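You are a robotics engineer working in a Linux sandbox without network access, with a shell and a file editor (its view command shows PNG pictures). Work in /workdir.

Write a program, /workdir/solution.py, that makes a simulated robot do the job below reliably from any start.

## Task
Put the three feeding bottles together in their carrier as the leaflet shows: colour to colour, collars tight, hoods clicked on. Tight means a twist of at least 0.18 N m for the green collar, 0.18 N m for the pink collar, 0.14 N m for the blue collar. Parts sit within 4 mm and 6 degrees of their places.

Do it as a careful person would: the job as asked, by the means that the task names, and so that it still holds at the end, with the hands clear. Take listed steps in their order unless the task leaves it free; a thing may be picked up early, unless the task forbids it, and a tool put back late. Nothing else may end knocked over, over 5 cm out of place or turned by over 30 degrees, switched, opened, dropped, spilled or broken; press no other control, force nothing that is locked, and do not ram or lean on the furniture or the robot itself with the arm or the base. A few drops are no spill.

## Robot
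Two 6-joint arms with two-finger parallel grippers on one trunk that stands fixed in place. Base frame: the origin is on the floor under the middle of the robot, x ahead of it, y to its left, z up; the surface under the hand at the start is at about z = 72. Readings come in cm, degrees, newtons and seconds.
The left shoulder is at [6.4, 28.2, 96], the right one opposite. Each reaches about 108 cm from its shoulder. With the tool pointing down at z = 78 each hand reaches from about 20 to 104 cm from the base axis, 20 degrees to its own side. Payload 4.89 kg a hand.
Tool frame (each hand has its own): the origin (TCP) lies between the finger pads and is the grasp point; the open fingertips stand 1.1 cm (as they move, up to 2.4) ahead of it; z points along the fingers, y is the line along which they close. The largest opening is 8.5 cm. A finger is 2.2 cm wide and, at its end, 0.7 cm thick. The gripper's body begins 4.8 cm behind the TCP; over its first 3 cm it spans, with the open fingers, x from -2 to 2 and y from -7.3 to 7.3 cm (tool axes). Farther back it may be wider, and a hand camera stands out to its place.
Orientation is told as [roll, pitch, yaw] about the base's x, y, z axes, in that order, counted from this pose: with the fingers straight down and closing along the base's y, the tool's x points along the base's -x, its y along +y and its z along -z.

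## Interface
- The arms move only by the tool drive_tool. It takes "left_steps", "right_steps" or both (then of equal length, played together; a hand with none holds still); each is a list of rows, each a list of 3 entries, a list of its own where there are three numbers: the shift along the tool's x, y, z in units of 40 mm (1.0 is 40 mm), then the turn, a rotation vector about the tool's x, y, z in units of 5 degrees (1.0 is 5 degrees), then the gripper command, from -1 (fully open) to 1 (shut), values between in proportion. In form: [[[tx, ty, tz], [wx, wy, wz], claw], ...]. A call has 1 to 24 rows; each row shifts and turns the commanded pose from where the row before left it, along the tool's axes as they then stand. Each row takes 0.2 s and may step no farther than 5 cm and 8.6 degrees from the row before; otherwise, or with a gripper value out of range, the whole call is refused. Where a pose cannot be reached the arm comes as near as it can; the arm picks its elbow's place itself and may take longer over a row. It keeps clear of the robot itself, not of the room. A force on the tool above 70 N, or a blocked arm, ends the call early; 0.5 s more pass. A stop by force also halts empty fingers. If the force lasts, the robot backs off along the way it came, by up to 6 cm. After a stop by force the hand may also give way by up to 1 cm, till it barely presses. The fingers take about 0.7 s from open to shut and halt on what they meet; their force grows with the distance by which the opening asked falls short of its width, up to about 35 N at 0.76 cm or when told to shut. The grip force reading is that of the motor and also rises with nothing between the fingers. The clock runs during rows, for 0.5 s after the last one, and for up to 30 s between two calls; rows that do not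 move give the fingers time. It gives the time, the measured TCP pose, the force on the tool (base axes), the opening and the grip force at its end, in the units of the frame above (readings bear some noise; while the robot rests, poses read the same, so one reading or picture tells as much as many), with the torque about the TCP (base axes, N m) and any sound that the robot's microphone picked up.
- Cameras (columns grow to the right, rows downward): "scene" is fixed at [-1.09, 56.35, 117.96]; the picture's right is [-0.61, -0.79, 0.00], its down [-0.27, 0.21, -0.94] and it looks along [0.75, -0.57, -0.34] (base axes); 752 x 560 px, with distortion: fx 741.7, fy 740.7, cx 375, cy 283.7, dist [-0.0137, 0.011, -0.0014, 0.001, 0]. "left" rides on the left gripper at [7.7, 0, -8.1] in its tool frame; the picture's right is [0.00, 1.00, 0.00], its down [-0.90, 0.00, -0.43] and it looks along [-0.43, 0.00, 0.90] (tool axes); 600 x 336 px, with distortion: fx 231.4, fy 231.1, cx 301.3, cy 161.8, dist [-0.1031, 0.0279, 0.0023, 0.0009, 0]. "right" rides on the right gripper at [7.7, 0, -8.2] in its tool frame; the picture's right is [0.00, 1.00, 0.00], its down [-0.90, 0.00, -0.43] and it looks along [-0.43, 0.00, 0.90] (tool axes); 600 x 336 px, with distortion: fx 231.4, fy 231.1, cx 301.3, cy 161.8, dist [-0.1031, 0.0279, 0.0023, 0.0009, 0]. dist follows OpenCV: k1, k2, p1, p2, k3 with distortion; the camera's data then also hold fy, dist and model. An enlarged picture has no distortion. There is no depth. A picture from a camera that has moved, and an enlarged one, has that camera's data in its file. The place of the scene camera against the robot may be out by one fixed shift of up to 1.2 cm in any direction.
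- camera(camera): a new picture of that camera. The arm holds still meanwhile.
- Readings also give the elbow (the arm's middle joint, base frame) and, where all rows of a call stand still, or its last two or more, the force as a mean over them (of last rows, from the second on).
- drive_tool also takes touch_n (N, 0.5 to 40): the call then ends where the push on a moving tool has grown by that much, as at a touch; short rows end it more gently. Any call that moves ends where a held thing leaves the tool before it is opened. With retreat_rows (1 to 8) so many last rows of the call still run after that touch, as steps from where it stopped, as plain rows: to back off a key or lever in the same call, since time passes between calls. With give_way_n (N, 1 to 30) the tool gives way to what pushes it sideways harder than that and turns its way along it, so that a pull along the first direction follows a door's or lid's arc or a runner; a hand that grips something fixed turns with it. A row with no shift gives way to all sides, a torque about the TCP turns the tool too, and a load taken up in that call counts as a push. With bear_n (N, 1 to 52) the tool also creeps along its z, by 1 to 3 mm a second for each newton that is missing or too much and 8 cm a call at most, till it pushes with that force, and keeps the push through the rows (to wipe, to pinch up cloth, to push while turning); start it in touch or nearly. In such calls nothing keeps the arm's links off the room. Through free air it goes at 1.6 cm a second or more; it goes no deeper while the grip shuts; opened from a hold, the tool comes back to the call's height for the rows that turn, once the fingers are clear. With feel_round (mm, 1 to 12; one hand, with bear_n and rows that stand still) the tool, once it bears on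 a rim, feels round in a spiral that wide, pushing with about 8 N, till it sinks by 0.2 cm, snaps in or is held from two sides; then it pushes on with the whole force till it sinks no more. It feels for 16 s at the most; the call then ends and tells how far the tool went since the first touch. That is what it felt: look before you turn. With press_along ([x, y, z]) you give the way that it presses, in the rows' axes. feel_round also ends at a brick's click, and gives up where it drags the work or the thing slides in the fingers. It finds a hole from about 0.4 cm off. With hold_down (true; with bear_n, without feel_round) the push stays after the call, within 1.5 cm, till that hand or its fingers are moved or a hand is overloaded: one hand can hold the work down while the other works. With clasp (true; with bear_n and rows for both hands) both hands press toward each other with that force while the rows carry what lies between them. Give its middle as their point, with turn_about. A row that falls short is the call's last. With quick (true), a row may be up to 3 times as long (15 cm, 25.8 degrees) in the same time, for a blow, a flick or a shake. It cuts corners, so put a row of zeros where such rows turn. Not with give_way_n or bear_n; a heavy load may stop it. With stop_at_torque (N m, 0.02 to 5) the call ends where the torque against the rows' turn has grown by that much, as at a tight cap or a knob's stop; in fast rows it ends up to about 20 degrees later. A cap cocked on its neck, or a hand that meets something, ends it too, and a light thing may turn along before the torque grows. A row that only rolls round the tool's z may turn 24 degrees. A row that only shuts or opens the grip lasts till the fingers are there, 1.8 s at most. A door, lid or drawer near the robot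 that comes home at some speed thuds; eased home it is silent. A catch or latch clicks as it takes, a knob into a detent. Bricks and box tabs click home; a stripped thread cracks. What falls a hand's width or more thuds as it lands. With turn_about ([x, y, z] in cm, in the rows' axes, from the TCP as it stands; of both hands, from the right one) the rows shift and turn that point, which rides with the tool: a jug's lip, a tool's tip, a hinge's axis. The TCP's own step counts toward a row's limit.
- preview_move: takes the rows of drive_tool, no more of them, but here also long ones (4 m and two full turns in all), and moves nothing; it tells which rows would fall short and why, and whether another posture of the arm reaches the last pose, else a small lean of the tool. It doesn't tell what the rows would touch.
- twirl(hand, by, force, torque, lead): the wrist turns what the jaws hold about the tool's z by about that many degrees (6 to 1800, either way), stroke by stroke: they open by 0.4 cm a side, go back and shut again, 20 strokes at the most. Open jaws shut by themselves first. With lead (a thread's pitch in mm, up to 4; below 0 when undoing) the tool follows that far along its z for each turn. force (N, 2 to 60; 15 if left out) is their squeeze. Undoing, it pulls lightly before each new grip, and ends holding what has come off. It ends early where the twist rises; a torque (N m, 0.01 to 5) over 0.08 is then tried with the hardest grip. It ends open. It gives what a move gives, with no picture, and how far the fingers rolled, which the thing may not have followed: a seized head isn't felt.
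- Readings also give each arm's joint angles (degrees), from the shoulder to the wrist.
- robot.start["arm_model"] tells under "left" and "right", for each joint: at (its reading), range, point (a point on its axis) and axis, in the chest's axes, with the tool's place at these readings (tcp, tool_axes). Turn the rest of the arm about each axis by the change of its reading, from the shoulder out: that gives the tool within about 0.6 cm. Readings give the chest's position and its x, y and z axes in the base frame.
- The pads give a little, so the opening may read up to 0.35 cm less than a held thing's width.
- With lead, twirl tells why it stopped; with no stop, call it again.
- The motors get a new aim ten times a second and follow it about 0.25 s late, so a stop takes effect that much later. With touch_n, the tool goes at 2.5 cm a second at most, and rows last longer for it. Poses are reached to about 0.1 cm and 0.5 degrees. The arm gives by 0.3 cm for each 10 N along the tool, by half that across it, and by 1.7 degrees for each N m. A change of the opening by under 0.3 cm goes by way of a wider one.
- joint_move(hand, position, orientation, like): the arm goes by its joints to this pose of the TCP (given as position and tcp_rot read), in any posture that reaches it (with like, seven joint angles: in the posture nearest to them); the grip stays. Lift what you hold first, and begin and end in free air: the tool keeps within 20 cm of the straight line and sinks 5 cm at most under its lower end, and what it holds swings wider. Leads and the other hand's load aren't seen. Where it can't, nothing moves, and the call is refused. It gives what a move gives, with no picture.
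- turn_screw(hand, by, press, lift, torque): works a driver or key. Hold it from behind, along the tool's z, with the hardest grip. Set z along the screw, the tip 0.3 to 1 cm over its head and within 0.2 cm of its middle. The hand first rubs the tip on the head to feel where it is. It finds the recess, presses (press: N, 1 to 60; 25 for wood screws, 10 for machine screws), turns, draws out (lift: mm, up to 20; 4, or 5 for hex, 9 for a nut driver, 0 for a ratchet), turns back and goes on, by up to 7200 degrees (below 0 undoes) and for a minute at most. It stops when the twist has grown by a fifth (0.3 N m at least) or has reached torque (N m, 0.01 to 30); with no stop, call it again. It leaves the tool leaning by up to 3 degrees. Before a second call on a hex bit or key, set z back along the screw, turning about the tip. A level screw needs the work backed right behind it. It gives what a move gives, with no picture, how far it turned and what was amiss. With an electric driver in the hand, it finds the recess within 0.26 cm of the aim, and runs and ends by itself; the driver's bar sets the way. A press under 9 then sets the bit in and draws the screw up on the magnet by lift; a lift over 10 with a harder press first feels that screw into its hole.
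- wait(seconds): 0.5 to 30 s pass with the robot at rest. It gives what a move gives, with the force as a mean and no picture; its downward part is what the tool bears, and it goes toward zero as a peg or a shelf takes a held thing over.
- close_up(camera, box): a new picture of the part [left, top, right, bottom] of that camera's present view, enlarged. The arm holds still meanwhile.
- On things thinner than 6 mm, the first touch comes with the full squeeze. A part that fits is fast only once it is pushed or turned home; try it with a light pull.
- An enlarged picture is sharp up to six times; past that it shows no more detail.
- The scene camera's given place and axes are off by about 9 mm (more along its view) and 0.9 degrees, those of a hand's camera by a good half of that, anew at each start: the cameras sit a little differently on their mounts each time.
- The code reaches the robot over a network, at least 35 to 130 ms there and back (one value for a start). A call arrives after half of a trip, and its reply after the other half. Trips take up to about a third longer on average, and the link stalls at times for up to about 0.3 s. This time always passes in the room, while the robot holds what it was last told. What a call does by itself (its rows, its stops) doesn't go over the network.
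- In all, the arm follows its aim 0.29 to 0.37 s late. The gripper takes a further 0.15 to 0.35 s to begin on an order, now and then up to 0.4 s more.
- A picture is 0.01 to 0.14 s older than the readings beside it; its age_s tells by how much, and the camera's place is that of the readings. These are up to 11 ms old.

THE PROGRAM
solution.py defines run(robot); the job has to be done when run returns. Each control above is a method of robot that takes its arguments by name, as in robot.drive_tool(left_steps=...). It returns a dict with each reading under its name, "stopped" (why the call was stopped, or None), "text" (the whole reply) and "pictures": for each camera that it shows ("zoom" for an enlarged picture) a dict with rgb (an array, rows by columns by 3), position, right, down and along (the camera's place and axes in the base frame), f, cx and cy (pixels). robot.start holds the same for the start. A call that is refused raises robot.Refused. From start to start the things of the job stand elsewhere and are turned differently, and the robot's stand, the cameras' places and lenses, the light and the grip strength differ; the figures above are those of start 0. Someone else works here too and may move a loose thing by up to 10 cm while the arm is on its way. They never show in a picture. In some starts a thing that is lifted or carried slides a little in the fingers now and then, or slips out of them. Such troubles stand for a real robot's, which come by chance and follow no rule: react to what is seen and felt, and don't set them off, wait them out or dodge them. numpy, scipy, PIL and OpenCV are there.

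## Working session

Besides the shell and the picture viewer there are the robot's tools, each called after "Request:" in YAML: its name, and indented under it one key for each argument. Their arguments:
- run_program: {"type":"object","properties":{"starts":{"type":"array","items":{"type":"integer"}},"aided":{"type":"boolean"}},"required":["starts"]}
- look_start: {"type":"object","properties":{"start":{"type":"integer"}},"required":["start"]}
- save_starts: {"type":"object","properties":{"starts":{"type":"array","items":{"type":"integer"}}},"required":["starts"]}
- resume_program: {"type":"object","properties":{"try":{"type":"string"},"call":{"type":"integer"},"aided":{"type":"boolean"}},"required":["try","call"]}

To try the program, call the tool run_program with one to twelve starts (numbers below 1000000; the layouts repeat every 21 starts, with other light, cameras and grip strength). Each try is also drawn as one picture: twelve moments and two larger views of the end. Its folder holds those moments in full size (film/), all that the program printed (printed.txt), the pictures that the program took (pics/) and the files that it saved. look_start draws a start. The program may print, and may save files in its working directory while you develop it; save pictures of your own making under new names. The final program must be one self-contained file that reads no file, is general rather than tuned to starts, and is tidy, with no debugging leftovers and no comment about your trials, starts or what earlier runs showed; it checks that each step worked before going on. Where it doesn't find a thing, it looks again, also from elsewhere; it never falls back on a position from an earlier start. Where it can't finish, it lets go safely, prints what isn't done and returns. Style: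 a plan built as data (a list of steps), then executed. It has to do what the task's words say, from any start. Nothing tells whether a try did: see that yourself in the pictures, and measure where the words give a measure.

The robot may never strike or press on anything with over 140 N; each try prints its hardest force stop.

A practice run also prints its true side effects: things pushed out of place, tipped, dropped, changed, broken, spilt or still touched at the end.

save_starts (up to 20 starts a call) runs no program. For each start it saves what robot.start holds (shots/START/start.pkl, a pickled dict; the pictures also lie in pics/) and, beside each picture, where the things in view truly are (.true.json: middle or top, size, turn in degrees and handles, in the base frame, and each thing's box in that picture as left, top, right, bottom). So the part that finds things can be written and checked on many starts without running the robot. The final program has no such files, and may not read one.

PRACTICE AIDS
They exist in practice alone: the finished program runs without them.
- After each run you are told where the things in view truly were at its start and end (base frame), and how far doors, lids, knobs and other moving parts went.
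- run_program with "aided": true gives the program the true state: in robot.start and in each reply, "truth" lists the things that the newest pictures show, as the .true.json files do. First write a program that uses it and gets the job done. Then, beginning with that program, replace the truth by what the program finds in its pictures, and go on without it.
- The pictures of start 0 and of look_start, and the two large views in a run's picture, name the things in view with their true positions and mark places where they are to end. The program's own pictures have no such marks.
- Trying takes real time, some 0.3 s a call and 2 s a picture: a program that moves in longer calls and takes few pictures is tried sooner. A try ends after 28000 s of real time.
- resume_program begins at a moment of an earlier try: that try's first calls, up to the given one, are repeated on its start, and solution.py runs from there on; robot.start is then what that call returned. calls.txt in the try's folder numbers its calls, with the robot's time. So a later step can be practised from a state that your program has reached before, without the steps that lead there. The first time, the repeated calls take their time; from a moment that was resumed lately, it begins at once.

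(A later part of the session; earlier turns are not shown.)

```bash
cd /workdir && cat src/c_view.py src/f_find.py src/g_detect.py
```

```text
# ---------------------------------------------------------------- pictures

SPOKES = unit([spoke for spoke in product((-1, 0, 1), repeat=3) if any(spoke)])


class Mount:
    """How a hand camera really sits, against its nominal place (a shift and a turn in its own axes),
    and the log colour in which it shows the grey board."""

    def __init__(self):
        self.shift, self.turn, self.grey = np.zeros(3), np.zeros(3), np.zeros(3)


class View:
    """A hand camera's picture, taken with the tool at that pose. pieces are the sets of balls, such as
    the fingers, that are in its way."""

    def __init__(self, picture, mount, tool, pieces=()):
        self.rgb, self.mount, self.tool, self.pieces = picture["rgb"], mount, tool, pieces
        self.f = np.array([picture["f"], picture.get("fy", picture["f"])], float)
        self.centre = np.array([picture["cx"], picture["cy"]], float) - 0.5
        self.dist = np.array(picture.get("dist", np.zeros(5)), float)
        self.size = np.array(self.rgb.shape[1::-1])
        self.levels, self.masks = [np.log(self.rgb.astype(np.float32) + 12)], {}
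        self.update()

    def update(self):
        """Takes up the mount's present calibration."""
        self.eye = self.tool.place(CAMERA.at + CAMERA.axes @ self.mount.shift)
        self.axes = self.tool.axes @ CAMERA.axes @ Rotation.from_rotvec(self.mount.turn).as_matrix()
        self.cover = None

    def project(self, points):
        local = (points - self.eye) @ self.axes
        x, y = np.clip(np.moveaxis(local[..., :2] / np.maximum(local[..., 2:], 0.5), -1, 0), -4, 4)
        k1, k2, p1, p2, k3 = self.dist
        r2 = x * x + y * y
        gain = 1 + r2 * (k1 + r2 * (k2 + r2 * k3))
        bent = np.stack([x * gain + 2 * p1 * x * y + p2 * (r2 + 2 * x * x),
                         y * gain + p1 * (r2 + 2 * y * y) + 2 * p2 * x * y], -1)
        return np.where(((local[..., 2] > 0.5) & (r2 < 4))[..., None], bent * self.f + self.centre, -1e3)

    def rays(self, pixels):
        matrix = np.array([[self.f[0], 0, self.centre[0]], [0, self.f[1], self.centre[1]], [0, 0, 1]])
        flat = cv2.undistortPointsIter(np.array(pixels, float).reshape(-1, 1, 2), matrix, self.dist, None, None,
                                       (cv2.TERM_CRITERIA_COUNT, 30, 0))[:, 0]
        return unit(np.c_[flat, np.ones(len(flat))] @ self.axes.T)

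    def on_level(self, pixels, z):
        rays = self.rays(pixels)
        return self.eye + rays * (z - self.eye[2]) / np.minimum(rays[:, 2:], -0.05)

    def pixel_size(self, point):
        return max((point - self.eye) @ self.axes[:, 2], 1.0) / self.f[0]

    def locate(self, points):
        """The rows and columns of the points, and which of them are in the picture and not behind the gripper."""
        if self.cover is None:
            self.cover = np.full(self.rgb.shape[:2], np.inf, np.float32)
            for piece in self.pieces:
                rim = (piece[:, None, :3] + (piece[:, None, 3:] + 0.05) * SPOKES).reshape(-1, 3)
                np.minimum(self.cover, ((rim - self.eye) @ self.axes[:, 2]).min(), out=self.cover, where=self.area(rim))
        pixels = self.project(points)
        inside = np.all((pixels > 2) & (pixels < self.size - 3), axis=-1)
        u, v = np.moveaxis(np.where(inside[..., None], pixels + 0.5, 0).astype(int), -1, 0)
        return v, u, inside & ((points - self.eye) @ self.axes[:, 2] < self.cover[v, u])

    def area(self, points):
        """The pixels within the outline of the points."""
        pixels, mask = self.project(points), np.zeros(self.rgb.shape[:2], np.uint8)
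        pixels = pixels[pixels[:, 0] != -1e3]
        if len(pixels) > 2:
            cv2.fillConvexPoly(mask, cv2.convexHull(pixels.astype(np.int32)), 1)
        return mask > 0

    def shows(self, points):
        return self.locate(points)[2]

    def coloured(self, colour):
        """How much each pixel looks like that colour, from 0 to 1, and where that tells anything:
        wide white areas, such as the floor, do not."""
        if colour not in self.masks:
            red, green, blue = np.moveaxis(cv2.GaussianBlur(self.levels[0], None, 0.6) - self.mount.grey, -1, 0)
            warm, greenish, light = red - blue, green - (red + blue) / 2, (red + green + blue) / 3
            ramps = {"green": [(greenish, 0.12, 0.22)], "pink": [(greenish, -0.1, -0.2)], "blue": [(warm, -0.14, -0.28)],
                     "amber": [(warm, 0.54, 0.68), (greenish, -0.05, 0.02)],
                     "white": [(warm, 0.02, 0.06), (warm, 0.28, 0.18), (np.abs(greenish), 0.08, 0.04), (light, -0.45, 0.1)]}
            mask = np.prod([np.clip((x - none) / (full - none), 0, 1) for x, none, full in ramps[colour]], axis=0)
            telling = np.ones(mask.shape, bool)
            if colour == "white":
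                width = int(5 * self.f[0] / max(self.eye[2] - 78, 10))
                wide = cv2.morphologyEx(np.uint8(mask > 0.15), cv2.MORPH_CLOSE, np.ones((3, 3)))
                wide = cv2.morphologyEx(wide, cv2.MORPH_OPEN, np.ones((width, width)))
                telling = cv2.dilate(wide, np.ones((width // 4 + 1,) * 2)) == 0
            self.masks[colour] = mask, telling
        return self.masks[colour]

    def sample(self, points, grain=0.0):
        """Log colours where the points (rows, columns, 3) fall, smoothed to about grain pixels."""
        level = int(np.clip(np.log2(max(grain, 1)), 0, 4))
        while len(self.levels) <= level:
            self.levels.append(cv2.pyrDown(self.levels[-1]))
        pixels = (self.project(points) / 2 ** level).astype(np.float32)
        return cv2.remap(self.levels[level], pixels, None, cv2.INTER_LINEAR, borderMode=cv2.BORDER_REPLICATE)


class Edges:
    """A part's predicted edges in one picture, with how much the picture looks like that edge at
    each offset along their normals."""
    STEPS = 24

    def __init__(self, part, view, reach, others=()):
        points, normals, free = part.outline(view.eye)
        seen = view.shows(points) & view.shows(points + 0.15 * normals)
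        self.share = seen.mean() if len(seen) else 0.0
        for other in others:
            if seen.any():
                seen[seen] = ~other.hides(points[seen], view.eye)
        self.points, self.normals, self.free, self.view = points[seen], normals[seen], free[seen], view
        self.count = int(seen.sum())
        if not self.count:
            return
        pixel = view.pixel_size(self.points.mean(axis=0))
        self.step = max(reach / self.STEPS, pixel / 2)
        self.blur = max(2 * self.step, pixel, 0.025)
        offsets = self.step * np.arange(-self.STEPS, self.STEPS + 1)
        colours = view.sample(self.points[:, None] + offsets[:, None] * self.normals[:, None], self.blur / pixel)
        sigma = self.blur / self.step
        fall = -ndimage.gaussian_filter1d(colours, sigma, axis=1, order=1, mode="nearest") * sigma * 3.0
        plain = np.hypot(0.7 * fall.mean(-1), 1.5 * fall.std(-1))
        signed = fall @ np.array(TINTS.get(part.colour, (0, 0, 0)), np.float32)
        weight = np.where(self.free, 0.15, 1.0)[:, None] if part.kind != "dot" else 0.0
        self.strength = weight * plain + (1 - weight) * signed if part.colour in TINTS else plain
        self.likeness = np.tanh(self.strength / 0.2) * np.where(self.free, 1.0, 0.5)[:, None]

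    def nearest(self, expected, spread):
        """The offset of the likeliest edge about each expected offset, and its weight."""
        s = self.strength
        index = np.arange(1, s.shape[1] - 1)
        peak = (s[:, 1:-1] >= s[:, :-2]) & (s[:, 1:-1] > s[:, 2:])
        miss = ((index - self.STEPS) * self.step - expected[:, None]) / max(spread, 1.5 * self.step)
        merit = np.where(peak, np.maximum(self.likeness[:, 1:-1], 0), 0) * np.exp(-0.5 * miss ** 2)
        best, rows = merit.argmax(axis=1) + 1, np.arange(len(s))
        a, b, c = s[rows, best - 1], s[rows, best], s[rows, best + 1]
        vertex = np.clip(0.5 * (a - c) / np.minimum(a - 2 * b + c, -1e-9), -0.5, 0.5)
        return (best + vertex - self.STEPS) * self.step, merit.max(axis=1)


def best_change(edges, slopes, spread, stiffness, pull=0.0, search=True, widths=(2.0, 1.5, 1.0, 1.0)):
    """The change of the unknowns that lays the edges on the pictures. slopes tells how each edge
    point's offset depends on them; spread is how far each may be off; stiffness and pull state a
    quadratic prior. Returns the change and the mean likeness reached."""
    slope = np.concatenate(slopes)
    step = np.concatenate([np.full(e.count, e.step) for e in edges])
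    likeness = np.concatenate([e.likeness for e in edges])
    rows = np.arange(len(slope))

    def merit(changes, use=rows):
        index = np.rint(changes @ slope[use].T / step[use]).astype(int) + Edges.STEPS
        return likeness[use, np.clip(index, 0, 2 * Edges.STEPS)].mean(axis=-1)

    change = np.zeros(slope.shape[1])
    if search:
        random, use = np.random.default_rng(0), rows[::1 + len(rows) // 500]
        shape = np.linalg.cholesky(np.linalg.inv(np.diag(1 / np.square(spread)) + stiffness))
        change = shape @ shape.T @ (pull + change)
        for scale in (1.0, 0.6, 0.35, 0.2):
            trials = change + scale * np.r_[np.zeros((1, len(change))), random.normal(size=(300, len(change)))] @ shape.T
            cost = 0.5 * np.sum(trials @ stiffness * trials, axis=1) - trials @ (pull + 0 * change)
            change = trials[np.argmax(merit(trials, use) - 0.003 * cost)]
    for width in widths:
        found = [e.nearest(s @ change, width * e.blur) for e, s in zip(edges, slopes)]
        offset, weight = (np.concatenate(column) for column in zip(*found))
        weight = weight / np.concatenate([np.full(e.count, 2 * e.blur) for e in edges]) ** 2
        normal = slope.T @ (weight[:, None] * slope) + stiffness + np.diag(0.1 / np.square(spread))
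        change = np.linalg.solve(normal, slope.T @ (weight * offset) + pull)
    return change, float(merit(change))


def fit(part, views, reaches, others=(), lean=10.0, prior=None):
    """The part moved so that its edges lie on those in the views, searching as far as each of the
    reaches in turn. lean is how many degrees its axis may be off (with 0 it is kept); prior(part)
    gives further (direction, point, distance, tolerance) conditions on where points of it lie."""
    others = [other for other in others if isinstance(other, Part) and other is not part and apart(other.middle, part.middle) < 20]
    for stage, reach in enumerate(reaches):
        edges = [e for e in (Edges(part, view, reach, others) for view in views) if e.count > 8]
        if not edges:
            return replace(part, score=0.0)
        middle, turns = part.middle, np.array(across(part.axis)).T

        def slope(points, normals):
            return np.c_[normals, np.cross(points - middle, normals) @ turns]

        stiffness, pull = np.diag([0, 0, 0, 1e10, 1e10]) * (lean == 0), np.zeros(5)
        for direction, point, distance, tolerance in prior(part) if prior else ():
            row = slope(point[None], direction[None])[0]
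            stiffness += np.outer(row, row) / tolerance ** 2
            pull += row * (distance - point @ direction) / tolerance ** 2
        spread = np.array([0.4 * reach] * 3 + [np.radians(lean + 0.1) * reach / reaches[0]] * 2)
        change, score = best_change(edges, [slope(e.points, e.normals) for e in edges], spread, stiffness, pull,
                                    search=stage == 0 or reach > 0.3)
        axis = Rotation.from_rotvec(turns @ change[3:]).apply(part.axis)
        part = replace(part, foot=middle + change[:3] - axis * part.solid.height / 2, axis=axis, score=score)
    return part


# ---------------------------------------------------------------- finding the fixtures

def level_grid(low, high, z, cell):
    x, y = np.meshgrid(np.arange(low[0], high[0], cell), np.arange(low[1], high[1], cell), indexing="ij")
    return np.stack([x, y, np.full_like(x, z)], -1)


def peaks(score, count, width):
    """The indices of the highest local maxima."""
    found = np.argwhere(score == ndimage.maximum_filter(score, width))
    return [tuple(index) for index in found[np.argsort(-score[tuple(found.T)])[:count]]]


def spot_carrier(view, table):
    """Where the carrier may stand, by the rows of three colour marks in the picture."""
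    grid = level_grid((20, -60), (105, 60), table + Carrier.RISE, 0.3)
    colours, seen = view.sample(grid), view.shows(grid)
    marks = {}
    for colour in COLOURS:
        tint = colours @ np.array(TINTS[colour], np.float32)
        contrast = cv2.GaussianBlur(tint, None, 1.5) - cv2.morphologyEx(tint, cv2.MORPH_OPEN, np.ones((11, 11)))
        contrast = np.where(seen, cv2.GaussianBlur(contrast, None, 1.5), 0)
        marks[colour] = [grid[index] for index in peaks(contrast, 15, 9) if contrast[index] > 0.15]
    for order in permutations(COLOURS):
        for first, middle, last in product(*(marks[colour] for colour in order)):
            if abs(apart(first, last) - 2 * Carrier.PITCH) < 1.3 and apart(middle, (first + last) / 2) < 0.7:
                axes = turn(UP, bearing(first - last) - 90)
                yield Carrier(Pose((first + middle + last) / 3 + Carrier.MARKS * axes[:, 0], axes), order)


def fit_carrier(carrier, views, reaches, others=(), mounts=(), table=None):
    """The carrier moved to lie on its edges in the views, and how well it does. The mounts given are
    calibrated along with it; its height then follows the pictures too, starting from the table's."""
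    score = 0.0
    for reach in reaches:
        cups = list(carrier.cups.values())
        features = carrier.dots + (cups if reach < 0.6 else [])
        edges = [Edges(feature, view, reach, [thing for thing in (*cups, *others) if thing is not feature])
                 for view in views for feature in features if view.shows(feature.foot[None])[0]]
        edges, slopes = [e for e in edges if e.count > 8], []
        if not edges:
            return carrier, 0.0
        for e in edges:
            camera = -np.c_[e.normals @ e.view.axes, np.cross(e.points - e.view.eye, e.normals) @ e.view.axes]
            slopes.append(np.column_stack([e.normals, np.cross(e.points - carrier.pose.at, e.normals) @ UP]
                                          + [camera * (mount is e.view.mount) for mount in mounts]))
        tolerances = np.r_[50, 50, 0.3 if mounts else 1e-3, 5, [0.5, 0.5, 0.5, 0.01, 0.01, 0.01] * len(mounts)]
        wrong = np.concatenate([[0, 0, carrier.pose.at[2] - table - Carrier.RISE if mounts else 0, 0]]
                               + [np.r_[mount.shift, mount.turn] for mount in mounts])
        change, score = best_change(edges, slopes, tolerances, np.diag(tolerances ** -2.0), -wrong / tolerances ** 2,
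                                    search=False, widths=(6, 4, 2, 1) if reach > 0.4 else (2, 1.5, 1))
        carrier = replace(carrier, pose=Pose(carrier.pose.at + change[:3], turn(UP, np.degrees(change[3])) @ carrier.pose.axes))
        for mount, step in zip(mounts, change[4:].reshape(-1, 6)):
            mount.shift, mount.turn = mount.shift + step[:3], mount.turn + step[3:]
        for view in views:
            view.update()
    return carrier, score


def find_carrier(views, table):
    """The carrier as the clearest of the views shows it, or None. In doubt, its marks face the robot."""
    found = [fit_carrier(guess, [view], (1.0, 0.6)) for view in views for guess in spot_carrier(view, table)
             if view.shows(np.array([cup.middle for cup in guess.cups.values()])).all()]
    carrier, score = max(found, key=lambda each: each[1] + 0.05 * each[0].pose.axes[0, 0], default=(None, 0))
    return carrier if score > 0.45 else None


def fit_slab(slab, views, reaches):
    """The slab slid and turned on the table to lie on its edges in the views, and how well it does."""
    for reach in reaches:
        edges = [e for e in (Edges(slab, view, reach) for view in views) if e.count > 4]
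        if not edges:
            return slab, 0.0
        slopes = [np.c_[e.normals[:, :2], np.cross(e.points - slab.pose.at, e.normals) @ UP] for e in edges]
        change, score = best_change(edges, slopes, np.array([0.5, 0.5, 0.015]) * reach, np.zeros((3, 3)))
        pose = slab.pose.turned(turn(UP, np.degrees(change[2])), slab.pose.at).shifted([*change[:2], 0])
        slab = replace(slab, pose=pose)
    return slab, score


def find_pegs(views, board):
    """The three pegs, at whichever end of the board they show."""
    ends = [[Part("peg", "grey", board.pose.place([-9 * end, y * end, 0])) for y in (17, 24.5, 32)] for end in (1, -1)]
    return max(ends, key=lambda pegs: sum(fit(peg, views, (0.5,), lean=0).score for peg in pegs))


def find_board(views, carrier):
    """The draining board that the carrier stands on. Its grey tells the cameras' colour cast."""
    guess = Slab("board", "slate", Pose(carrier.pose.place([-6.0, 0, -0.6]), carrier.pose.axes), np.array([30.0, 74.0, 1.0]))
    board = fit_slab(guess, views, (8, 3, 1.5, 0.8))[0]
    patch = board.pose.place(level_grid((-14, -36), (14, 36), 0, 1.5).reshape(1, -1, 3))
    for mount in {view.mount for view in views}:
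        mount.grey = np.median(np.concatenate([view.sample(patch)[view.shows(patch)] for view in views if view.mount is mount]), axis=0)
    return board


def find_leaflet(views, carrier):
    """The leaflet, which leans back behind the carrier, with its stand."""
    leaning = carrier.pose.axes @ turn([0, 1, 0], -63.2)
    guesses = [Slab("leaflet", "paper", Pose(carrier.pose.place([x, y, 13.25 - Carrier.RISE]), leaning), np.array([29.7, 42.0, 0.2]))
               for x, y in product((19, 27), (-24, -12, 0, 12, 24))]
    face = max((fit_slab(guess, views, (10, 5, 2.5, 1.2)) for guess in guesses), key=lambda each: each[1])[0]
    return replace(face, extent=face.extent + [0, 0, 17])


# ---------------------------------------------------------------- finding the parts

# The tilts, in degrees from upright, at which each kind of part can rest on a level surface.
RESTS = {"bottle": (0, 90), "hood": (0, 94, 180), "collar": (0, 90, 180), "teat": (0, 108, 180), "tube": (0, 79, 180)}


class ColourVolume:
    """How much each place over the table looks like each colour, on average over the views."""
    CELL = 0.5

    def __init__(self, views, low, high, colours, known):
        self.low = np.array(low, float)
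        grid = np.stack(np.meshgrid(*(np.arange(a, b, self.CELL) for a, b in zip(low, high)), indexing="ij"), -1)
        self.points = grid.astype(np.float32)
        sums = {colour: np.zeros((2, *grid.shape[:3]), np.float32) for colour in colours}
        for view in views:
            rows, columns, seen = view.locate(self.points)
            for colour, (total, count) in sums.items():
                mask, telling = view.coloured(colour)
                for thing in known:
                    if colour == "white" and thing.kind in ("leaflet", "plate", "cup"):
                        telling = telling & ~view.area(thing.surface())
                counts = seen & telling[rows, columns]
                total += mask[rows, columns] * counts
                count += counts
        self.shares = {colour: total / np.maximum(count + 0.3, min(len(views), 3)) for colour, (total, count) in sums.items()}
        for thing in known:
            self.remove(thing)

    def remove(self, thing):
        """Takes out what a known thing accounts for."""
        first, last = (np.maximum((thing.middle + sign * (thing.size + 1) - self.low) / self.CELL, 0).astype(int) for sign in (-1, 1))
        box = tuple(slice(a, b + 1) for a, b in zip(first, last))
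        taken = thing.distance(self.points[box]) < (0.2 if thing.kind in GROUND else 0.6)
        for share in self.shares.values():
            share[box][taken] = 0

    def guesses(self, kind, colour, world, count):
        """The resting poses in which a part would best be filled with its colour: a few at each of
        that many places."""
        share, ground = self.shares[colour], world.ground(self.points[:, :, 0])
        spots = np.argwhere(ndimage.maximum_filter(share.max(axis=2) > 0.5, 7))
        found = []
        for tilt in RESTS[kind] if len(spots) else ():
            for direction in range(0, 360, 15 if 0 < tilt < 180 else 360):
                axis = turn(heading(direction), tilt) @ UP
                part = Part(kind, colour, -axis * SOLIDS[kind].height / 2, axis)
                points = part.surface(0.8)
                rise = -points[:, 2].min()
                points = points[np.linspace(0, len(points) - 1, 40).astype(int)] * [0.85, 0.85, 1]
                bases = np.c_[spots, (ground[tuple(spots.T)] + rise - self.low[2]) / self.CELL]
                index = np.clip(np.rint(bases[:, None] + points / self.CELL).astype(int), 0, np.array(share.shape) - 1)
                fill = np.zeros(share.shape[:2])
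                fill[tuple(spots.T)] = share[tuple(np.moveaxis(index, -1, 0))].mean(axis=1)
                for spot in peaks(fill, count, 9):
                    middle = [*self.points[spot][0, :2], ground[spot] + rise]
                    found.append(replace(part, foot=part.foot + middle, score=fill[spot] + 0.1 * (tilt == 0)))
        places = []
        for part in sorted(found, key=lambda part: -part.score):
            place = next((place for place in places if apart(place[0].middle, part.middle) < part.size + 0.5), None)
            if place is None:
                places.append([part])
            elif len(place) < 4 and all(part.axis @ other.axis < 0.75 for other in place):
                place.append(part)
        return [part for place in places[:count] for part in place if part.score > max(0.3, 0.6 * place[0].score)]


def resting(world):
    """A prior for fit: the part's lowest point lies on the table or the board."""
    def prior(part):
        points = part.surface(0.4)
        ground = world.ground(points)
        lowest = np.argmin(points[:, 2] - ground)
        return [(UP, points[lowest], ground[lowest], 0.1)]
    return prior


def filled(part, views, others=()):
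    """How much of what the views show of the part has its colour."""
    points = part.surface(0.8)
    points = part.at((points - part.foot) @ part.axis[:, None]) * 0.2 + points * 0.8
    shares = []
    for view in views:
        rows, columns, seen = view.locate(points)
        for other in others:
            seen[seen] = ~other.hides(points[seen], view.eye)
        shares.append(view.coloured(part.colour)[0][rows[seen], columns[seen]])
    shares = np.concatenate(shares)
    return shares.mean() if len(shares) else 0.0


def fit_loose(guess, views, world, others, reaches=(1.2, 0.7, 0.4), lean=14):
    """A part that rests on the table, fitted to the views and scored by its edges and its colour."""
    others = [other for other in others if isinstance(other, Part) and other is not guess and apart(other.middle, guess.middle) < 20]
    part = fit(guess, views, reaches, others, lean, resting(world))
    points = part.surface()
    if part.tilt < 14 and np.ptp(world.ground(points[points[:, 2] < part.foot[2] + 1.5])) == 0:
        part = fit(replace(part, foot=part.middle - UP * part.solid.height / 2, axis=UP), views, reaches[-2:], others, 0, resting(world))
    return replace(part, score=part.score * filled(part, views, others))


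def detect(wanted, views, world, low, high):
    """Finds the wanted (kind, colour) pairs in the box from low to high, as far as they are there."""
    volume = ColourVolume(views, (*low, world.table + 0.25), (*high, world.table + 13), {colour for _, colour in wanted}, world.things())
    found, missing = [], Counter(wanted)
    for kinds in (("bottle",), ("hood", "collar"), ("teat", "tube")):
        fits = [fit_loose(guess, views, world, world.things() + found) for (kind, colour), count in missing.items() if kind in kinds
                for guess in volume.guesses(kind, colour, world, 1 + 2 * count)]
        for part in sorted(fits, key=lambda part: -part.score * (1 - 0.1 * (part.tilt > 135))):
            surface = part.surface()
            if missing[part.kind, part.colour] and part.score > 0.2 and all(other.distance(surface).min() > -0.2 for other in found):
                missing[part.kind, part.colour] -= 1
                found.append(part)
                volume.remove(part)
    return found
```

```bash
cd /workdir && cat dev/lay.txt | cut -c1-260 | head -70; ls runs; ls runs/017* ; nproc; free -g
```

```text
== 0 16 [63.21, 30.32, 101.94] [64.38, -23.7, 104.13] [0.0, 0.0, 0.0] [ -1.09  56.35 117.96]
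   green feeding  [82.6, 19.9, 78.6] [5.2, 5.2, 11.2] 83.0  [73.0, 84.2]
   pink feeding b [55.8, 9.8, 78.6] [5.2, 5.2, 11.2] -91.0  [73.0, 84.2]
   blue feeding b [54.2, 2.5, 78.6] [5.2, 5.2, 11.2] -173.0  [73.0, 84.2]
   bottle carrier [73.9, -3.0, 74.9] [27.0, 10.3, 3.8] -90.0  [73.0, 76.8]
   green collar   [63.7, -1.7, 74.0] [5.1, 5.1, 2.0] -62.0  [73.0, 75.0]
   pink collar    [52.3, -33.3, 73.7] [5.1, 5.1, 2.0] -177.0 TILT 16 [72.0, 75.4]
   blue collar    [68.7, -25.0, 74.0] [5.1, 5.1, 2.0] 150.0  [73.0, 75.0]
   green hood     [79.7, -31.0, 75.5] [5.1, 5.1, 5.0] -24.0  [73.0, 78.0]
   pink hood      [59.8, -44.6, 74.5] [5.1, 5.1, 5.0] 59.0  [72.0, 77.0]
   blue hood      [77.2, -22.6, 75.5] [5.1, 5.1, 5.0] -29.0  [73.0, 78.0]
   teat           [66.7, 25.9, 75.0] [3.6, 3.6, 4.0] -141.0  [73.0, 77.0]
   teat           [50.3, -23.6, 74.0] [3.6, 3.6, 4.0] -12.0  [72.0, 76.0]
   teat           [54.8, 17.5, 75.0] [3.6, 3.6, 4.0] 16.0  [73.0, 77.0]
   vent tube      [52.2, 24.6, 76.3] [3.6, 3.6, 8.7] -26.0  [72.0, 80.7]
   vent tube      [77.4, 36.1, 76.3] [3.6, 3.6, 8.7] 42.0  [72.0, 80.7]
   vent tube      [73.9, 17.5, 74.2] [3.6, 3.6, 8.7] -30.0 TILT 79 [70.8, 77.5]
== 1 16 [58.15, 20.62, 106.03] [63.94, -35.35, 104.12] [0.0, 0.0, 0.0] [ 14.93  74.45 113.26]
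   grey draining  [63.5, -3.0, 74.7] [74.0, 30.0, 5.5] -90.0  [72.0, 77.5]
   green feeding  [76.8, 22.3, 78.6] [5.2, 5.2, 11.2] -108.0  [73.0, 84.2]
   pink feeding b [61.5, 37.1, 77.6] [5.2, 5.2, 11.2] 124.0  [72.0, 83.2]
   blue feeding b [65.4, 15.0, 78.6] [5.2, 5.2, 11.2] 76.0  [73.0, 84.2]
   green collar   [65.2, -43.0, 73.0] [5.1, 5.1, 2.0] 98.0  [72.0, 74.0]
   pink collar    [72.4, -21.3, 74.0] [5.1, 5.1, 2.0] -178.0  [73.0, 75.0]
   blue collar    [48.6, -5.0, 74.0] [5.1, 5.1, 2.0] -75.0  [73.0, 75.0]
   green hood     [75.5, -30.7, 75.5] [5.1, 5.1, 5.0] 57.0  [73.0, 78.0]
   pink hood      [72.4, -42.7, 75.0] [5.1, 5.1, 5.0] -88.0 TILT 12 [72.0, 78.0]
   blue hood      [57.1, -36.0, 75.5] [5.1, 5.1, 5.0] -21.0  [73.0, 78.0]
   teat           [70.0, 23.6, 75.0] [3.6, 3.6, 4.0] 88.0  [73.0, 77.0]
   teat           [46.4, 16.7, 74.5] [3.6, 3.6, 4.0] 133.0 TILT 17 [71.8, 77.2]
   teat           [60.0, -5.8, 75.0] [3.6, 3.6, 4.0] -28.0  [73.0, 77.0]
   vent tube      [71.3, 37.0, 76.3] [3.6, 3.6, 8.7] -11.0  [72.0, 80.7]
   vent tube      [62.9, 27.2, 74.2] [3.6, 3.6, 8.7] 14.0 TILT 79 [70.8, 77.5]
   vent tube      [51.6, 6.9, 74.2] [3.6, 3.6, 8.7] 41.0 TILT 79 [71.1, 77.3]
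== 2 16 [59.25, 28.32, 100.98] [65.84, -19.13, 104.07] [0.0, 0.0, 0.0] [ -5.5   74.06 127.3 ]
   green feeding  [67.4, 21.0, 78.6] [5.2, 5.2, 11.2] -107.0  [73.0, 84.2]
   pink feeding b [43.8, 32.8, 78.6] [5.2, 5.2, 11.2] -109.0  [73.0, 84.2]
   blue feeding b [66.6, 47.5, 74.6] [5.2, 5.2, 11.2] 173.0 TILT 90 [71.6, 77.6]
   bottle carrier [63.9, 2.0, 74.9] [27.0, 10.3, 3.8] -90.0  [73.0, 76.8]
   green collar   [69.2, -33.5, 74.0] [5.1, 5.1, 2.0] -127.0  [73.0, 75.0]
   pink collar    [41.7, -6.6, 73.6] [5.1, 5.1, 2.0] -174.0 TILT 14 [71.9, 75.2]
   blue collar    [41.5, 17.5, 73.6] [5.1, 5.1, 2.0] -121.0 TILT 13 [71.8, 75.3]
   green hood     [47.9, -39.6, 74.5] [5.1, 5.1, 5.0] -114.0  [72.0, 77.0]
   pink hood      [41.0, -26.2, 75.0] [5.1, 5.1, 5.0] -164.0 TILT 13 [71.8, 78.2]
   blue hood      [72.4, -24.7, 75.5] [5.1, 5.1, 5.0] 178.0  [73.0, 78.0]
   teat           [72.7, 12.3, 75.0] [3.6, 3.6, 4.0] -15.0  [73.0, 77.0]
   teat           [47.9, -13.2, 75.0] [3.6, 3.6, 4.0] 126.0  [73.0, 77.0]
   teat           [61.7, -22.1, 75.0] [3.6, 3.6, 4.0] 15.0  [73.0, 77.0]
   vent tube      [40.6, 4.8, 76.3] [3.6, 3.6, 8.7] 27.0  [72.0, 80.7]
   vent tube      [48.6, 10.4, 74.2] [3.6, 3.6, 8.7] -6.0 TILT 79 [70.9, 77.5]
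   vent tube      [56.2, 31.1, 74.2] [3.6, 3.6, 8.7] -72.0 TILT 79 [70.8, 77.5]
== 3 16 [54.39, 13.53, 104.87] [53.48, -36.3, 100.02] [0.0, 0.0, 0.0] [ 18.11 -98.75 114.7 ]
   green feeding  [62.3, 19.8, 78.6] [5.2, 5.2, 11.2] 98.0  [73.0, 84.2]
   pink feeding b [38.2, -4.2, 78.6] [5.2, 5.2, 11.2] 167.0  [73.0, 84.2]
   blue feeding b [43.9, 28.9, 77.6] [5.2, 5.2, 11.2] 175.0  [72.0, 83.2]
   green collar   [39.4, -13.4, 74.0] [5.1, 5.1, 2.0] -82.0  [73.0, 75.0]
   pink collar    [32.4, -45.1, 73.7] [5.1, 5.1, 2.0] -121.0 TILT 17 [71.7, 75.7]
   blue collar    [40.5, -24.2, 74.0] [5.1, 5.1, 2.0] 135.0  [73.0, 75.0]
   green hood     [42.5, -53.0, 75.0] [5.1, 5.1, 5.0] 94.0 TILT 12 [71.9, 78.1]
   pink hood      [53.6, -53.6, 74.5] [5.1, 5.1, 5.0] 129.0  [72.0, 77.0]
   blue hood      [57.1, -32.0, 75.5] [5.1, 5.1, 5.0] 98.0  [73.0, 78.0]
   bottle leaflet [78.5, -21.2, 85.3] [42.0, 19.3, 26.5] -90.0  [72.0, 98.5]
   teat           [30.9, -20.4, 74.0] [3.6, 3.6, 4.0] 62.0  [72.0, 76.0]
   teat           [64.7, -19.0, 74.7] [3.6, 3.6, 4.0] 172.0 TILT 31 [71.9, 77.4]
   teat           [31.6, 5.6, 74.5] [3.6, 3.6, 4.0] 147.0 TILT 19 [71.8, 77.2]
   vent tube      [57.3, 27.4, 76.3] [3.6, 3.6, 8.7] -164.0  [72.0, 80.7]
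   vent tube      [31.2, -3.0, 76.3] [3.6, 3.6, 8.7] -170.0  [72.0, 80.7]
   vent tube      [35.7, 27.5, 76.3] [3.6, 3.6, 8.7] -24.0  [72.0, 80.7]
== 4 16 [60.34, 30.14, 104.06] [59.15, -23.02, 103.34] [0.0, 0.0, 0.0] [  9.87 -71.83 119.56]
   green feeding  [59.6, 31.0, 78.6] [5.2, 5.2, 11.2] 87.0  [73.0, 84.2]
002_start0
003_start0
004_start0
005_start0
006_start0
007_start0
008_start0
009_start0
010_start0
010_start1
010_start2
010_start3
010_start4
010_start5
010_start6
010_start7
010_start8
010_start9
011_start0
011_start3
012_start0
013_start1
013_start13
013_start16
013_start2
013_start5
013_start6
013_start7
013_start9
014_start0
015_start0
016_start0
017_start0
calls.txt
film
film.png
fits.pkl
log.txt
pics
printed.txt
solution.py
2
               total        used        free      shared  buff/cache   available
Mem:               3           0           3           0           0           3
Swap:              0           0           0
```

```bash
cd /workdir && ls -la --time-style=full-iso runs/017_start0 runs/016_start0 | head -30; head -12 runs/017_start0/calls.txt | cut -c1-200; sed -n 885,905p runs/017_start0/calls.txt | cut -c1-200; ls -la --time-style=full-iso runs/017_start0/pics | head; ls runs/017_start0/pics | wc -l; for d in runs/013*; do ls -ld --time-style=full-iso $d; done; cat dev/sim.py
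```

```text
runs/016_start0:
total 1028
drwxr-xr-x  4 agent agent   4096 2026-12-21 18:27:10.535238605 +0000 .
drwxr-xr-x 35 agent agent   4096 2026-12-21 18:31:54.103225870 +0000 ..
-rw-r--r--  1 agent agent     53 1970-01-01 00:00:00.000000000 +0000 calls.txt
drwxr-xr-x  2 agent agent   4096 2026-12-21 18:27:10.527238605 +0000 film
-rw-r--r--  1 agent agent 857685 1970-01-01 00:00:00.000000000 +0000 film.png
-rw-r--r--  1 agent agent  71008 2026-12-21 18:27:04.219393787 +0000 fits.pkl
-rw-r--r--  1 agent agent     23 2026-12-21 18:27:04.215238889 +0000 log.txt
drwxr-xr-x  2 agent agent   4096 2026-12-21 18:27:04.176741556 +0000 pics
-rw-r--r--  1 agent agent   1553 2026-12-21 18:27:04.219393787 +0000 printed.txt
-rw-r--r--  1 agent agent  86859 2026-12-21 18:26:58.922023655 +0000 solution.py

runs/017_start0:
total 15172
drwxr-xr-x  4 agent agent     4096 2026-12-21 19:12:24.383116729 +0000 .
drwxr-xr-x 35 agent agent     4096 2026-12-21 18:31:54.103225870 +0000 ..
-rw-r--r--  1 agent agent    22094 1970-01-01 00:00:00.000000000 +0000 calls.txt
drwxr-xr-x  2 agent agent     4096 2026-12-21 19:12:24.303116733 +0000 film
-rw-r--r--  1 agent agent  1223361 1970-01-01 00:00:00.000000000 +0000 film.png
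-rw-r--r--  1 agent agent 14140024 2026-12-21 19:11:16.099119795 +0000 fits.pkl
-rw-r--r--  1 agent agent    13993 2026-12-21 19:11:16.065916818 +0000 log.txt
drwxr-xr-x  2 agent agent    20480 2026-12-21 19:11:10.456054916 +0000 pics
-rw-r--r--  1 agent agent      104 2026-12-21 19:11:16.065916818 +0000 printed.txt
-rw-r--r--  1 agent agent    86877 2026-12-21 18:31:54.109930250 +0000 solution.py
1 2.8 s drive_tool
2 5.4 s drive_tool
3 5.4 s camera
4 8.2 s drive_tool
5 8.2 s camera
6 10.2 s drive_tool
7 10.2 s camera
8 12.4 s drive_tool
9 12.5 s camera
10 12.6 s close_up
11 12.6 s close_up
12 12.7 s close_up
885 1358.4 s drive_tool
886 1359.5 s drive_tool
887 1362.1 s drive_tool
888 1363.2 s drive_tool
889 1364.3 s drive_tool
890 1368.4 s drive_tool
891 1369.7 s drive_tool
892 1371.8 s drive_tool
893 1373.2 s drive_tool
894 1373.2 s close_up
895 1373.3 s close_up
896 1376.7 s drive_tool
897 1378.0 s drive_tool
898 1381.4 s drive_tool
899 1381.4 s camera
900 1382.6 s drive_tool
901 1383.7 s drive_tool
902 1383.8 s close_up
903 1385.4 s drive_tool
904 1386.5 s drive_tool
905 1387.7 s drive_tool
total 50092
drwxr-xr-x 2 agent agent  20480 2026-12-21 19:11:10.456054916 +0000 .
drwxr-xr-x 4 agent agent   4096 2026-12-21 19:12:24.383116729 +0000 ..
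-rw-r--r-- 1 agent agent    272 1970-01-01 00:00:00.000000000 +0000 000_left.json
-rw-r--r-- 1 agent agent 256520 1970-01-01 00:00:00.000000000 +0000 000_left.png
-rw-r--r-- 1 agent agent    274 1970-01-01 00:00:00.000000000 +0000 000_right.json
-rw-r--r-- 1 agent agent 260914 1970-01-01 00:00:00.000000000 +0000 000_right.png
-rw-r--r-- 1 agent agent    272 1970-01-01 00:00:00.000000000 +0000 000_scene.json
-rw-r--r-- 1 agent agent 510404 1970-01-01 00:00:00.000000000 +0000 000_scene.png
-rw-r--r-- 1 agent agent    272 1970-01-01 00:00:00.000000000 +0000 004_left.json
410
drwxr-xr-x 4 agent agent 4096 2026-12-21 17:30:34.359391123 +0000 runs/013_start1
drwxr-xr-x 4 agent agent 4096 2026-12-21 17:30:26.899391458 +0000 runs/013_start13
drwxr-xr-x 4 agent agent 4096 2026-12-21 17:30:36.163391042 +0000 runs/013_start16
drwxr-xr-x 4 agent agent 4096 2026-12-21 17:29:52.067393023 +0000 runs/013_start2
drwxr-xr-x 4 agent agent 4096 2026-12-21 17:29:46.867393256 +0000 runs/013_start5
drwxr-xr-x 4 agent agent 4096 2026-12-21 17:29:45.551393315 +0000 runs/013_start6
drwxr-xr-x 4 agent agent 4096 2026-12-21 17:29:47.335393235 +0000 runs/013_start7
drwxr-xr-x 4 agent agent 4096 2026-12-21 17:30:26.439391479 +0000 runs/013_start9
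# logic mock: sim.py [event=...] starts
import glob,pickle,sys,time,copy
for f in sorted(glob.glob('/workdir/src/*.py')): exec(compile(open(f).read(),f,'exec'))
sys.path.insert(0,'/workdir/dev'); from mock import Mock
class Sim(Mock):
    def __init__(s,n,opt):
        Mock.__init__(s,n%20); D=pickle.load(open(f'/workdir/dev/worlds/{n}.pkl','rb')); s.opt=opt; s.rng=np.random.default_rng(int(opt.get('seed',0))+n)
        w=s.w=World(); w.carrier=Carrier(Pose(D['c'],np.eye(3)),COLOURS); w.board=Slab('board','slate',Pose(D['c']+[-6,0,-.6],np.eye(3)),np.array([30,74,1.]))
        s.pegs=[Part('peg','grey',w.board.pose.place([-9,y,0])) for y in(17,24.5,32)]; s.leaf=Slab('leaflet','paper',Pose(*D['leaf']),np.array([29.7,42,17.]))
        w.fixed=[w.board,s.leaf]+s.pegs; w.loose=[Part(*a) for a in D['parts']]; s.held={}; s.twist=Counter(); s.gap={h:8.5 for h in HANDS}; s.hits=Counter(); s.r.update(stopped=None,text=''); s.picks=0; s.seated=set()
    def rest(s,p,tilt=None,radius=8):
        for k in range(200):
            t=s.rng.choice(RESTS[p.kind]) if tilt is None else tilt; ax=turn(heading(s.rng.uniform(0,360)),t)@UP
            q=Part(p.kind,p.colour,np.r_[p.middle[:2]+s.rng.uniform(-1,1,2)*radius*(1+k/50),0]-ax*p.solid.height/2,ax); X=q.surface(); q.foot=q.foot+UP*((s.w.ground(X)-X[:,2]).max()); X=q.surface()
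            if X[:,0].min()>s.w.board.pose.at[0]-19 and all(o is p or o.kind in GROUND or o.distance(X).min()>.5 for o in s.w.things()): break
        p.foot,p.axis=q.foot,q.axis; print('   sim: put',p.name,'at',p.middle.round(1),'tilt',round(p.tilt))
    def drive_tool(s,**k):
        h='left' if 'left_steps' in k else 'right'; stop=None; text=''; s.calls+=1; assert 0<len(k[h+'_steps'])<=24
        for row in k[h+'_steps']:
            old=Pose(*s.P[h]); t=s.t; Mock.drive_tool(s,**{h+'_steps':[row]}); s.t=t+.2; s.calls-=1; P=Pose(*s.P[h]); ask=(1-row[2])*4.25
            if posture(h,P).spare<0: s.hits['joint']+=1
            if h in s.held:
                p,rel,wd=s.held[h]
                if ask>wd: del s.held[h]; s.drop(p)
                elif p in s.seated and ('stop_at_torque' in k or len(s.held)==2 and p.kind in('collar','bottle')):
                    if p.kind=='collar': s.twist[p]+=bearing(old.axes[:,0]@turn(UP,bearing(P.axes[:,0]))); s.r[h+'_moment']=[0,0,max(0,s.twist[p]-700)*.03]; stop=stop or('stop_at_torque' in k and s.twist[p]>704)
                else:
                    q=P.carried(rel); p.foot,p.axis=q.foot,q.axis; s.seated.discard(p)
                    floor=min([c.foot[2]+SEATS[p.kind].height for c in s.w.carrier.cups.values() if apart(c.foot[:2],p.foot[:2])<1] or [p.foot[2]+(s.w.ground(p.surface())-p.surface()[:,2]).max()])
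                    if 'touch_n' in k and p.foot[2]<floor:
                        d=UP*(floor-p.foot[2]); p.foot=p.foot+d; s.P[h]=(P.at+d,P.axes); s.r[h+'_position']=(P.at+d).tolist(); stop='touch'; text='heard: snap'*(p.kind=='hood')
                    elif P.at[2]>88 and s.rng.random()<float(s.opt.get('drop',0)):
                        del s.held[h]; s.rest(p,int(s.opt['tilt']) if 'tilt' in s.opt else None); stop='left'
            elif ask<s.gap[h]-.2:
                for p in s.w.loose:
                    rel=P.relative(p); X=rel.surface(.15); X=X[(abs(X[:,0])<1.1)&(X[:,2]<fingertip(ask+1.3)-.03)&(X[:,2]>-1.6)&(abs(X[:,1])<s.gap[h]/2+.1)]
                    if len(X) and np.ptp(X[:,1])>ask+.5: s.held[h]=(p,rel,np.ptp(X[:,1])-.05); break
            s.gap[h]=s.r[h+'_finger_gap']=max(ask,s.held[h][2]) if h in s.held else ask
            if h not in s.held: s.r[h+'_moment']=[0,0,0]
            H=hull(h,Pose(*s.P[h]),s.gap[h])
            for o,d in s.w.distances(H).items():
                if d<-.1 and not any(o is v[0] for v in s.held.values()): s.hits[o.kind]+=1
            o=HANDS[h=='left']
            if distance_between(H,hull(o,Pose(*s.P[o]),s.gap[o]))<0: s.hits['arms']+=1
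            if stop: break
        s.t+=.6; return dict(s.r,stopped=stop or None,text=text,time=s.t)
    def drop(s,p):
        if any(v[0] is p for v in s.held.values()): return
        for c in s.w.carrier.cups.values():
            if apart(c.foot[:2],p.foot[:2])<1: p.foot=c.foot+UP*(SEATS[p.kind].height-.6*(s.twist[p]>700)); p.axis=UP; s.seated.add(p)
    def camera(s,camera):
        if s.calls>40 and s.rng.random()<float(s.opt.get('move',0)):
            L=[p for p in s.w.loose if p not in s.seated and not any(v[0] is p for v in s.held.values())]
            if L: p=min(L,key=lambda p:apart(p.middle,s.P[camera][0])); s.rest(p,0 if p.tilt<45 else RESTS[p.kind][1],7)
        return Mock.camera(s,camera)
def fit(part,views,reaches,*a,**k):
    if part.kind in('cup','peg'): return replace(part,score=.5)
    t=min((p for p in S.w.loose if p.name==part.name),key=lambda p:apart(p.middle,part.middle))
    return replace(t,foot=t.foot.copy(),score=.5) if apart(t.middle,part.middle)<reaches[0]+.3 else replace(part,score=0.05)
def filled(part,views,others=()): return .8*(fit(part,views,[1.5]).score>.3)
def detect(wanted,views,world,*a):
    free=[p for p in S.w.loose if p not in S.seated and not any(v[0] is p for v in S.held.values())]; n=Counter(wanted); out=[]
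    for p in free:
        if n[p.kind,p.colour]: n[p.kind,p.colour]-=1; out.append(replace(p,foot=p.foot.copy(),score=.5))
    return out
find_carrier=lambda *a:S.w.carrier; fit_carrier=lambda *a,**k:(S.w.carrier,.5); find_board=lambda *a:S.w.board; find_pegs=lambda *a:S.pegs; find_leaflet=lambda *a:S.leaf
opt=dict(a.split('=') for a in sys.argv[1:] if '=' in a)
for n in [int(a) for a in sys.argv[1:] if '=' not in a]:
    S=Sim(n,opt); t=time.time(); run(S); print('==',n,'seated',len(S.seated),'calls',S.calls,'t',round(S.t),'hits',dict(S.hits),'cpu',round(time.time()-t),flush=True)
```

```bash
cd /workdir && tail -40 runs/017_start0/log.txt | cut -c1-220; awk '{print $2}' runs/017_start0/calls.txt | sort | uniq -c | sort -rn | head
```

```text
    # 627 right {'stop_at_torque': 0.13} [74.59, 5.11, 86.35] gap 4.93 F [-0.8, -0.6, 2.0] M [0.06, -0.27, -0.17] ['stopped in row 5 (right hand): the torque grew by the amount asked; the commanded pose is now the measur
  stroke #634 t911 True 70 M [-0.07, -0.05, 0.39] F [-4.3, -0.6, 1.1]
  inspect #642 t925 green collar sc 0.34 d [-0.01, -0.12, 0.06] ERR [-0.05, -0.01, 0.05] tilt 1.0/0
  sight_standing #645 t930 pink bottle sc 0.56 d [0.08, -0.06, 0.0] ERR [0.08, -0.06, -0.01] tilt 0.0/0
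  sight_standing #653 t944 pink collar sc 0.62 d [-0.02, -0.01, -0.0] ERR [-0.02, 0.0, -0.01] tilt 0.0/0
    # 722 left {'stop_at_torque': 0.13} [74.47, -2.94, 86.47] gap 4.96 F [1.3, 1.1, 0.0] M [0.08, 0.01, -0.14] ['stopped in row 5 (left hand): the torque grew by the amount asked; the commanded pose is now the measured o
  stroke #728 t1090 True 70 M [0.04, 0.0, 0.35] F [0.6, 1.1, 3.9]
  inspect #736 t1103 pink collar sc 0.29 d [0.17, -0.03, 0.09] ERR [0.17, -0.02, 0.09] tilt 3.0/0
  sight_standing #740 t1112 blue bottle sc 0.77 d [0.01, 0.14, 0.0] ERR [0.14, 0.09, -0.01] tilt 0.0/0
  sight_standing #752 t1131 blue collar sc 0.60 d [-0.15, 0.05, 0.0] ERR [0.04, -0.06, -0.11] tilt 0.0/0
    # 832 left {'stop_at_torque': 0.13} [74.41, -11.16, 86.45] gap 5.07 F [0.1, 0.3, -0.1] M [0.03, -0.12, -0.15] ['stopped in row 17 (left hand): the torque grew by the amount asked; the commanded pose is now the measur
    # 842 left {'stop_at_torque': 0.13} [74.35, -11.14, 86.42] gap 5.07 F [0.6, -1.2, 0.2] M [-0.06, -0.1, -0.27] ['stopped in row 2 (left hand): the torque grew by the amount asked; the commanded pose is now the measure
  stroke #847 t1304 True 70 M [-0.17, 0.28, 0.41] F [-0.4, 0.9, 0.5]
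  inspect #855 t1316 blue collar sc 0.36 d [-0.16, -0.03, 0.15] ERR [0.13, -0.05, 0.14] tilt 4.0/0
  sight_loose #861 t1327 green hood sc 0.44 d [0.04, 0.03, 0.06] ERR [-0.01, -0.01, 0.08] tilt 0.0/0
  sight_loose #867 t1333 green hood sc 0.46 d [-0.01, -0.01, -0.02] ERR [-0.02, -0.02, 0.05] tilt 0.0/0
  reach #874 t1343 right w5.06 lean 0
  sight_standing #881 t1356 green collar sc 0.54 d [0.03, -0.15, 0.0] ERR [0.0, -0.03, -0.01] tilt 0.0/0
  sight_load #883 t1356 gap 5.03 sc 0.66 change 0.05 ERR [-0.07, 0.01, 0.01] tilt 0.5/1
    # 890 right {'touch_n': 25} [74.73, 5.12, 87.42] gap 4.99 F [-1.0, 0.6, 1.6] M [0.11, 0.04, 0.01] ['heard: snap', 'stopped in row 16 (right hand): the force on the tool changed by as much as was asked; the commanded 
  lower #890 t1368 short -0.07 F [-1.0, 0.6, 1.6]
  inspect TROUBLE #896 the left hand fell short
TROUBLE 896 the left hand fell short
  sight_loose #902 t1384 pink hood sc 0.54 d [0.03, -0.05, 0.11] ERR [-0.0, -0.02, 0.08] tilt 0.0/0
  sight_loose #908 t1390 pink hood sc 0.51 d [-0.02, -0.01, -0.01] ERR [-0.03, -0.03, 0.07] tilt 0.0/0
  reach #913 t1398 right w5.06 lean 0
  sight_standing #920 t1411 pink collar sc 0.59 d [-0.06, -0.04, 0.0] ERR [0.03, -0.03, -0.01] tilt 0.0/0
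  sight_load #922 t1411 gap 5.1 sc 0.67 change 0.08 ERR [-0.03, -0.05, -0.06] tilt 0.6/1
    # 928 right {'touch_n': 25} [74.43, -2.99, 87.58] gap 5.1 F [0.6, 0.9, 0.8] M [0.05, 0.02, 0.0] ['heard: snap', 'stopped in row 16 (right hand): the force on the tool changed by as much as was asked; the commanded po
  lower #928 t1422 short -0.01 F [0.6, 0.9, 0.8]
  inspect #934 t1430 pink hood sc 0.39 d [-0.01, 0.04, 0.07] ERR [0.02, 0.01, -0.04] tilt 1.0/0
  sight_loose #939 t1436 blue hood sc 0.34 d [0.04, -0.02, 0.05] ERR [0.01, -0.03, 0.06] tilt 0.0/0
  sight_loose #943 t1440 blue hood sc 0.35 d [-0.01, 0.0, 0.0] ERR [-0.0, -0.03, 0.07] tilt 0.0/0
  reach #952 t1452 right w5.06 lean 0
  sight_standing #959 t1464 blue collar sc 0.61 d [-0.23, -0.01, 0.0] ERR [0.06, -0.03, -0.01] tilt 0.0/0
  sight_load #961 t1464 gap 5.1 sc 0.79 change 0.04 ERR [-0.03, -0.02, -0.11] tilt 0.3/1
    # 969 right {'touch_n': 25} [74.37, -11.21, 87.45] gap 5.1 F [0.4, -0.2, 2.6] M [0.05, 0.03, 0.01] ['heard: snap', 'stopped in row 16 (right hand): the force on the tool changed by as much as was asked; the commanded
  lower #969 t1478 short -0.03 F [0.4, -0.2, 2.6]
  inspect #975 t1487 blue hood sc 0.45 d [0.02, 0.02, 0.01] ERR [-0.02, -0.01, -0.09] tilt 2.0/0
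cpu 46 calls 977 time 1491.9
      2 944.5
      2 929.9
      2 920.5
      2 82.9
      2 8.2
      2 723.6
      2 718.4
      2 681.6
      2 664.2
      2 624.6
```

```bash
cd /workdir && for d in runs/013* runs/010*; do echo $d $(stat -c %y $d/solution.py | cut -c12-19) $(stat -c %y $d/printed.txt | cut -c12-19) $(tail -1 $d/calls.txt); done; awk '{print $4}' runs/017_start0/calls.txt | sort | uniq -c; cat dev/mock.py
```

```text
runs/013_start1 17:29:15 17:29:20 72 58.4 s close_up
runs/013_start13 17:29:08 17:29:14 72 54.5 s close_up
runs/013_start16 17:29:18 17:29:25 72 60.1 s close_up
runs/013_start2 17:28:28 17:28:35 72 60.0 s close_up
runs/013_start5 17:28:26 17:28:31 72 60.3 s close_up
runs/013_start6 17:28:25 17:28:33 72 59.7 s close_up
runs/013_start7 17:28:31 17:28:37 72 56.7 s close_up
runs/013_start9 17:29:08 17:29:12 72 56.3 s close_up
runs/010_start0 17:20:11 17:20:17 4 3.7 s camera
runs/010_start1 17:20:08 17:20:13 4 3.5 s camera
runs/010_start2 17:19:48 17:19:54 4 3.6 s camera
runs/010_start3 17:20:04 17:20:08 4 3.8 s camera
runs/010_start4 17:20:31 17:20:36 4 3.4 s camera
runs/010_start5 17:19:44 17:19:50 4 4.8 s camera
runs/010_start6 17:20:13 17:20:19 4 4.6 s camera
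runs/010_start7 17:19:38 17:19:44 4 3.2 s camera
runs/010_start8 17:19:47 17:19:52 4 4.2 s camera
runs/010_start9 17:20:27 17:20:33 4 3.9 s camera
     34 camera
    168 close_up
    775 drive_tool
import pickle,json,glob,numpy as np
from scipy.spatial.transform import Rotation as Rot
R0=np.diag([-1.,1,-1])
def all_truth(s):
    T={}
    for f in glob.glob(f'/workdir/shots/{s}/pics/*.true.json'):
        for t in json.load(open(f))['things']: T[(t['name'],tuple(t['centre']))]=t
    return list(T.values())
class Mock:
    def __init__(s,n):
        s.start=pickle.load(open(f'/workdir/shots/{n}/start.pkl','rb')); s.start['truth']=all_truth(n); s.r=dict(s.start); s.calls=0; s.t=0
        s.P={h:(np.array(s.r[h+'_position']),Rot.from_euler('xyz',s.r[h+'_tcp_rot'],degrees=True).as_matrix()@R0) for h in('left','right')}
    def drive_tool(s,**k):
        s.calls+=1
        for h in('left','right'):
            rows=k.get(h+'_steps') or []
            assert len(rows)<=24
            for sh,tw,g in rows:
                assert np.linalg.norm(sh)*4<=5 and (np.linalg.norm(tw)*5<=8.6 or (abs(tw[2])*5<=24 and np.hypot(*tw[:2])<1e-6)) and -1<=g<=1
                p,R=s.P[h]; s.P[h]=(p+R@sh*4,R@Rot.from_rotvec(np.array(tw)*5,degrees=True).as_matrix()); s.r[h+'_finger_gap']=(1-g)*4.25; s.t+=0.2
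            s.r[h+'_position']=s.P[h][0].tolist(); s.r[h+'_tcp_rot']=Rot.from_matrix(s.P[h][1]@R0).as_euler('xyz',degrees=True).tolist()
        s.t+=.6; s.r['time']=s.t; return dict(s.r)
    def camera(s,camera): return dict(pictures=s.start['pictures'])
    def close_up(s,camera,box):
        assert 0<=box[0]<box[2]<=600 and 0<=box[1]<box[3]<=336,box
        return dict(pictures={'zoom':s.start['pictures'][camera]})
```

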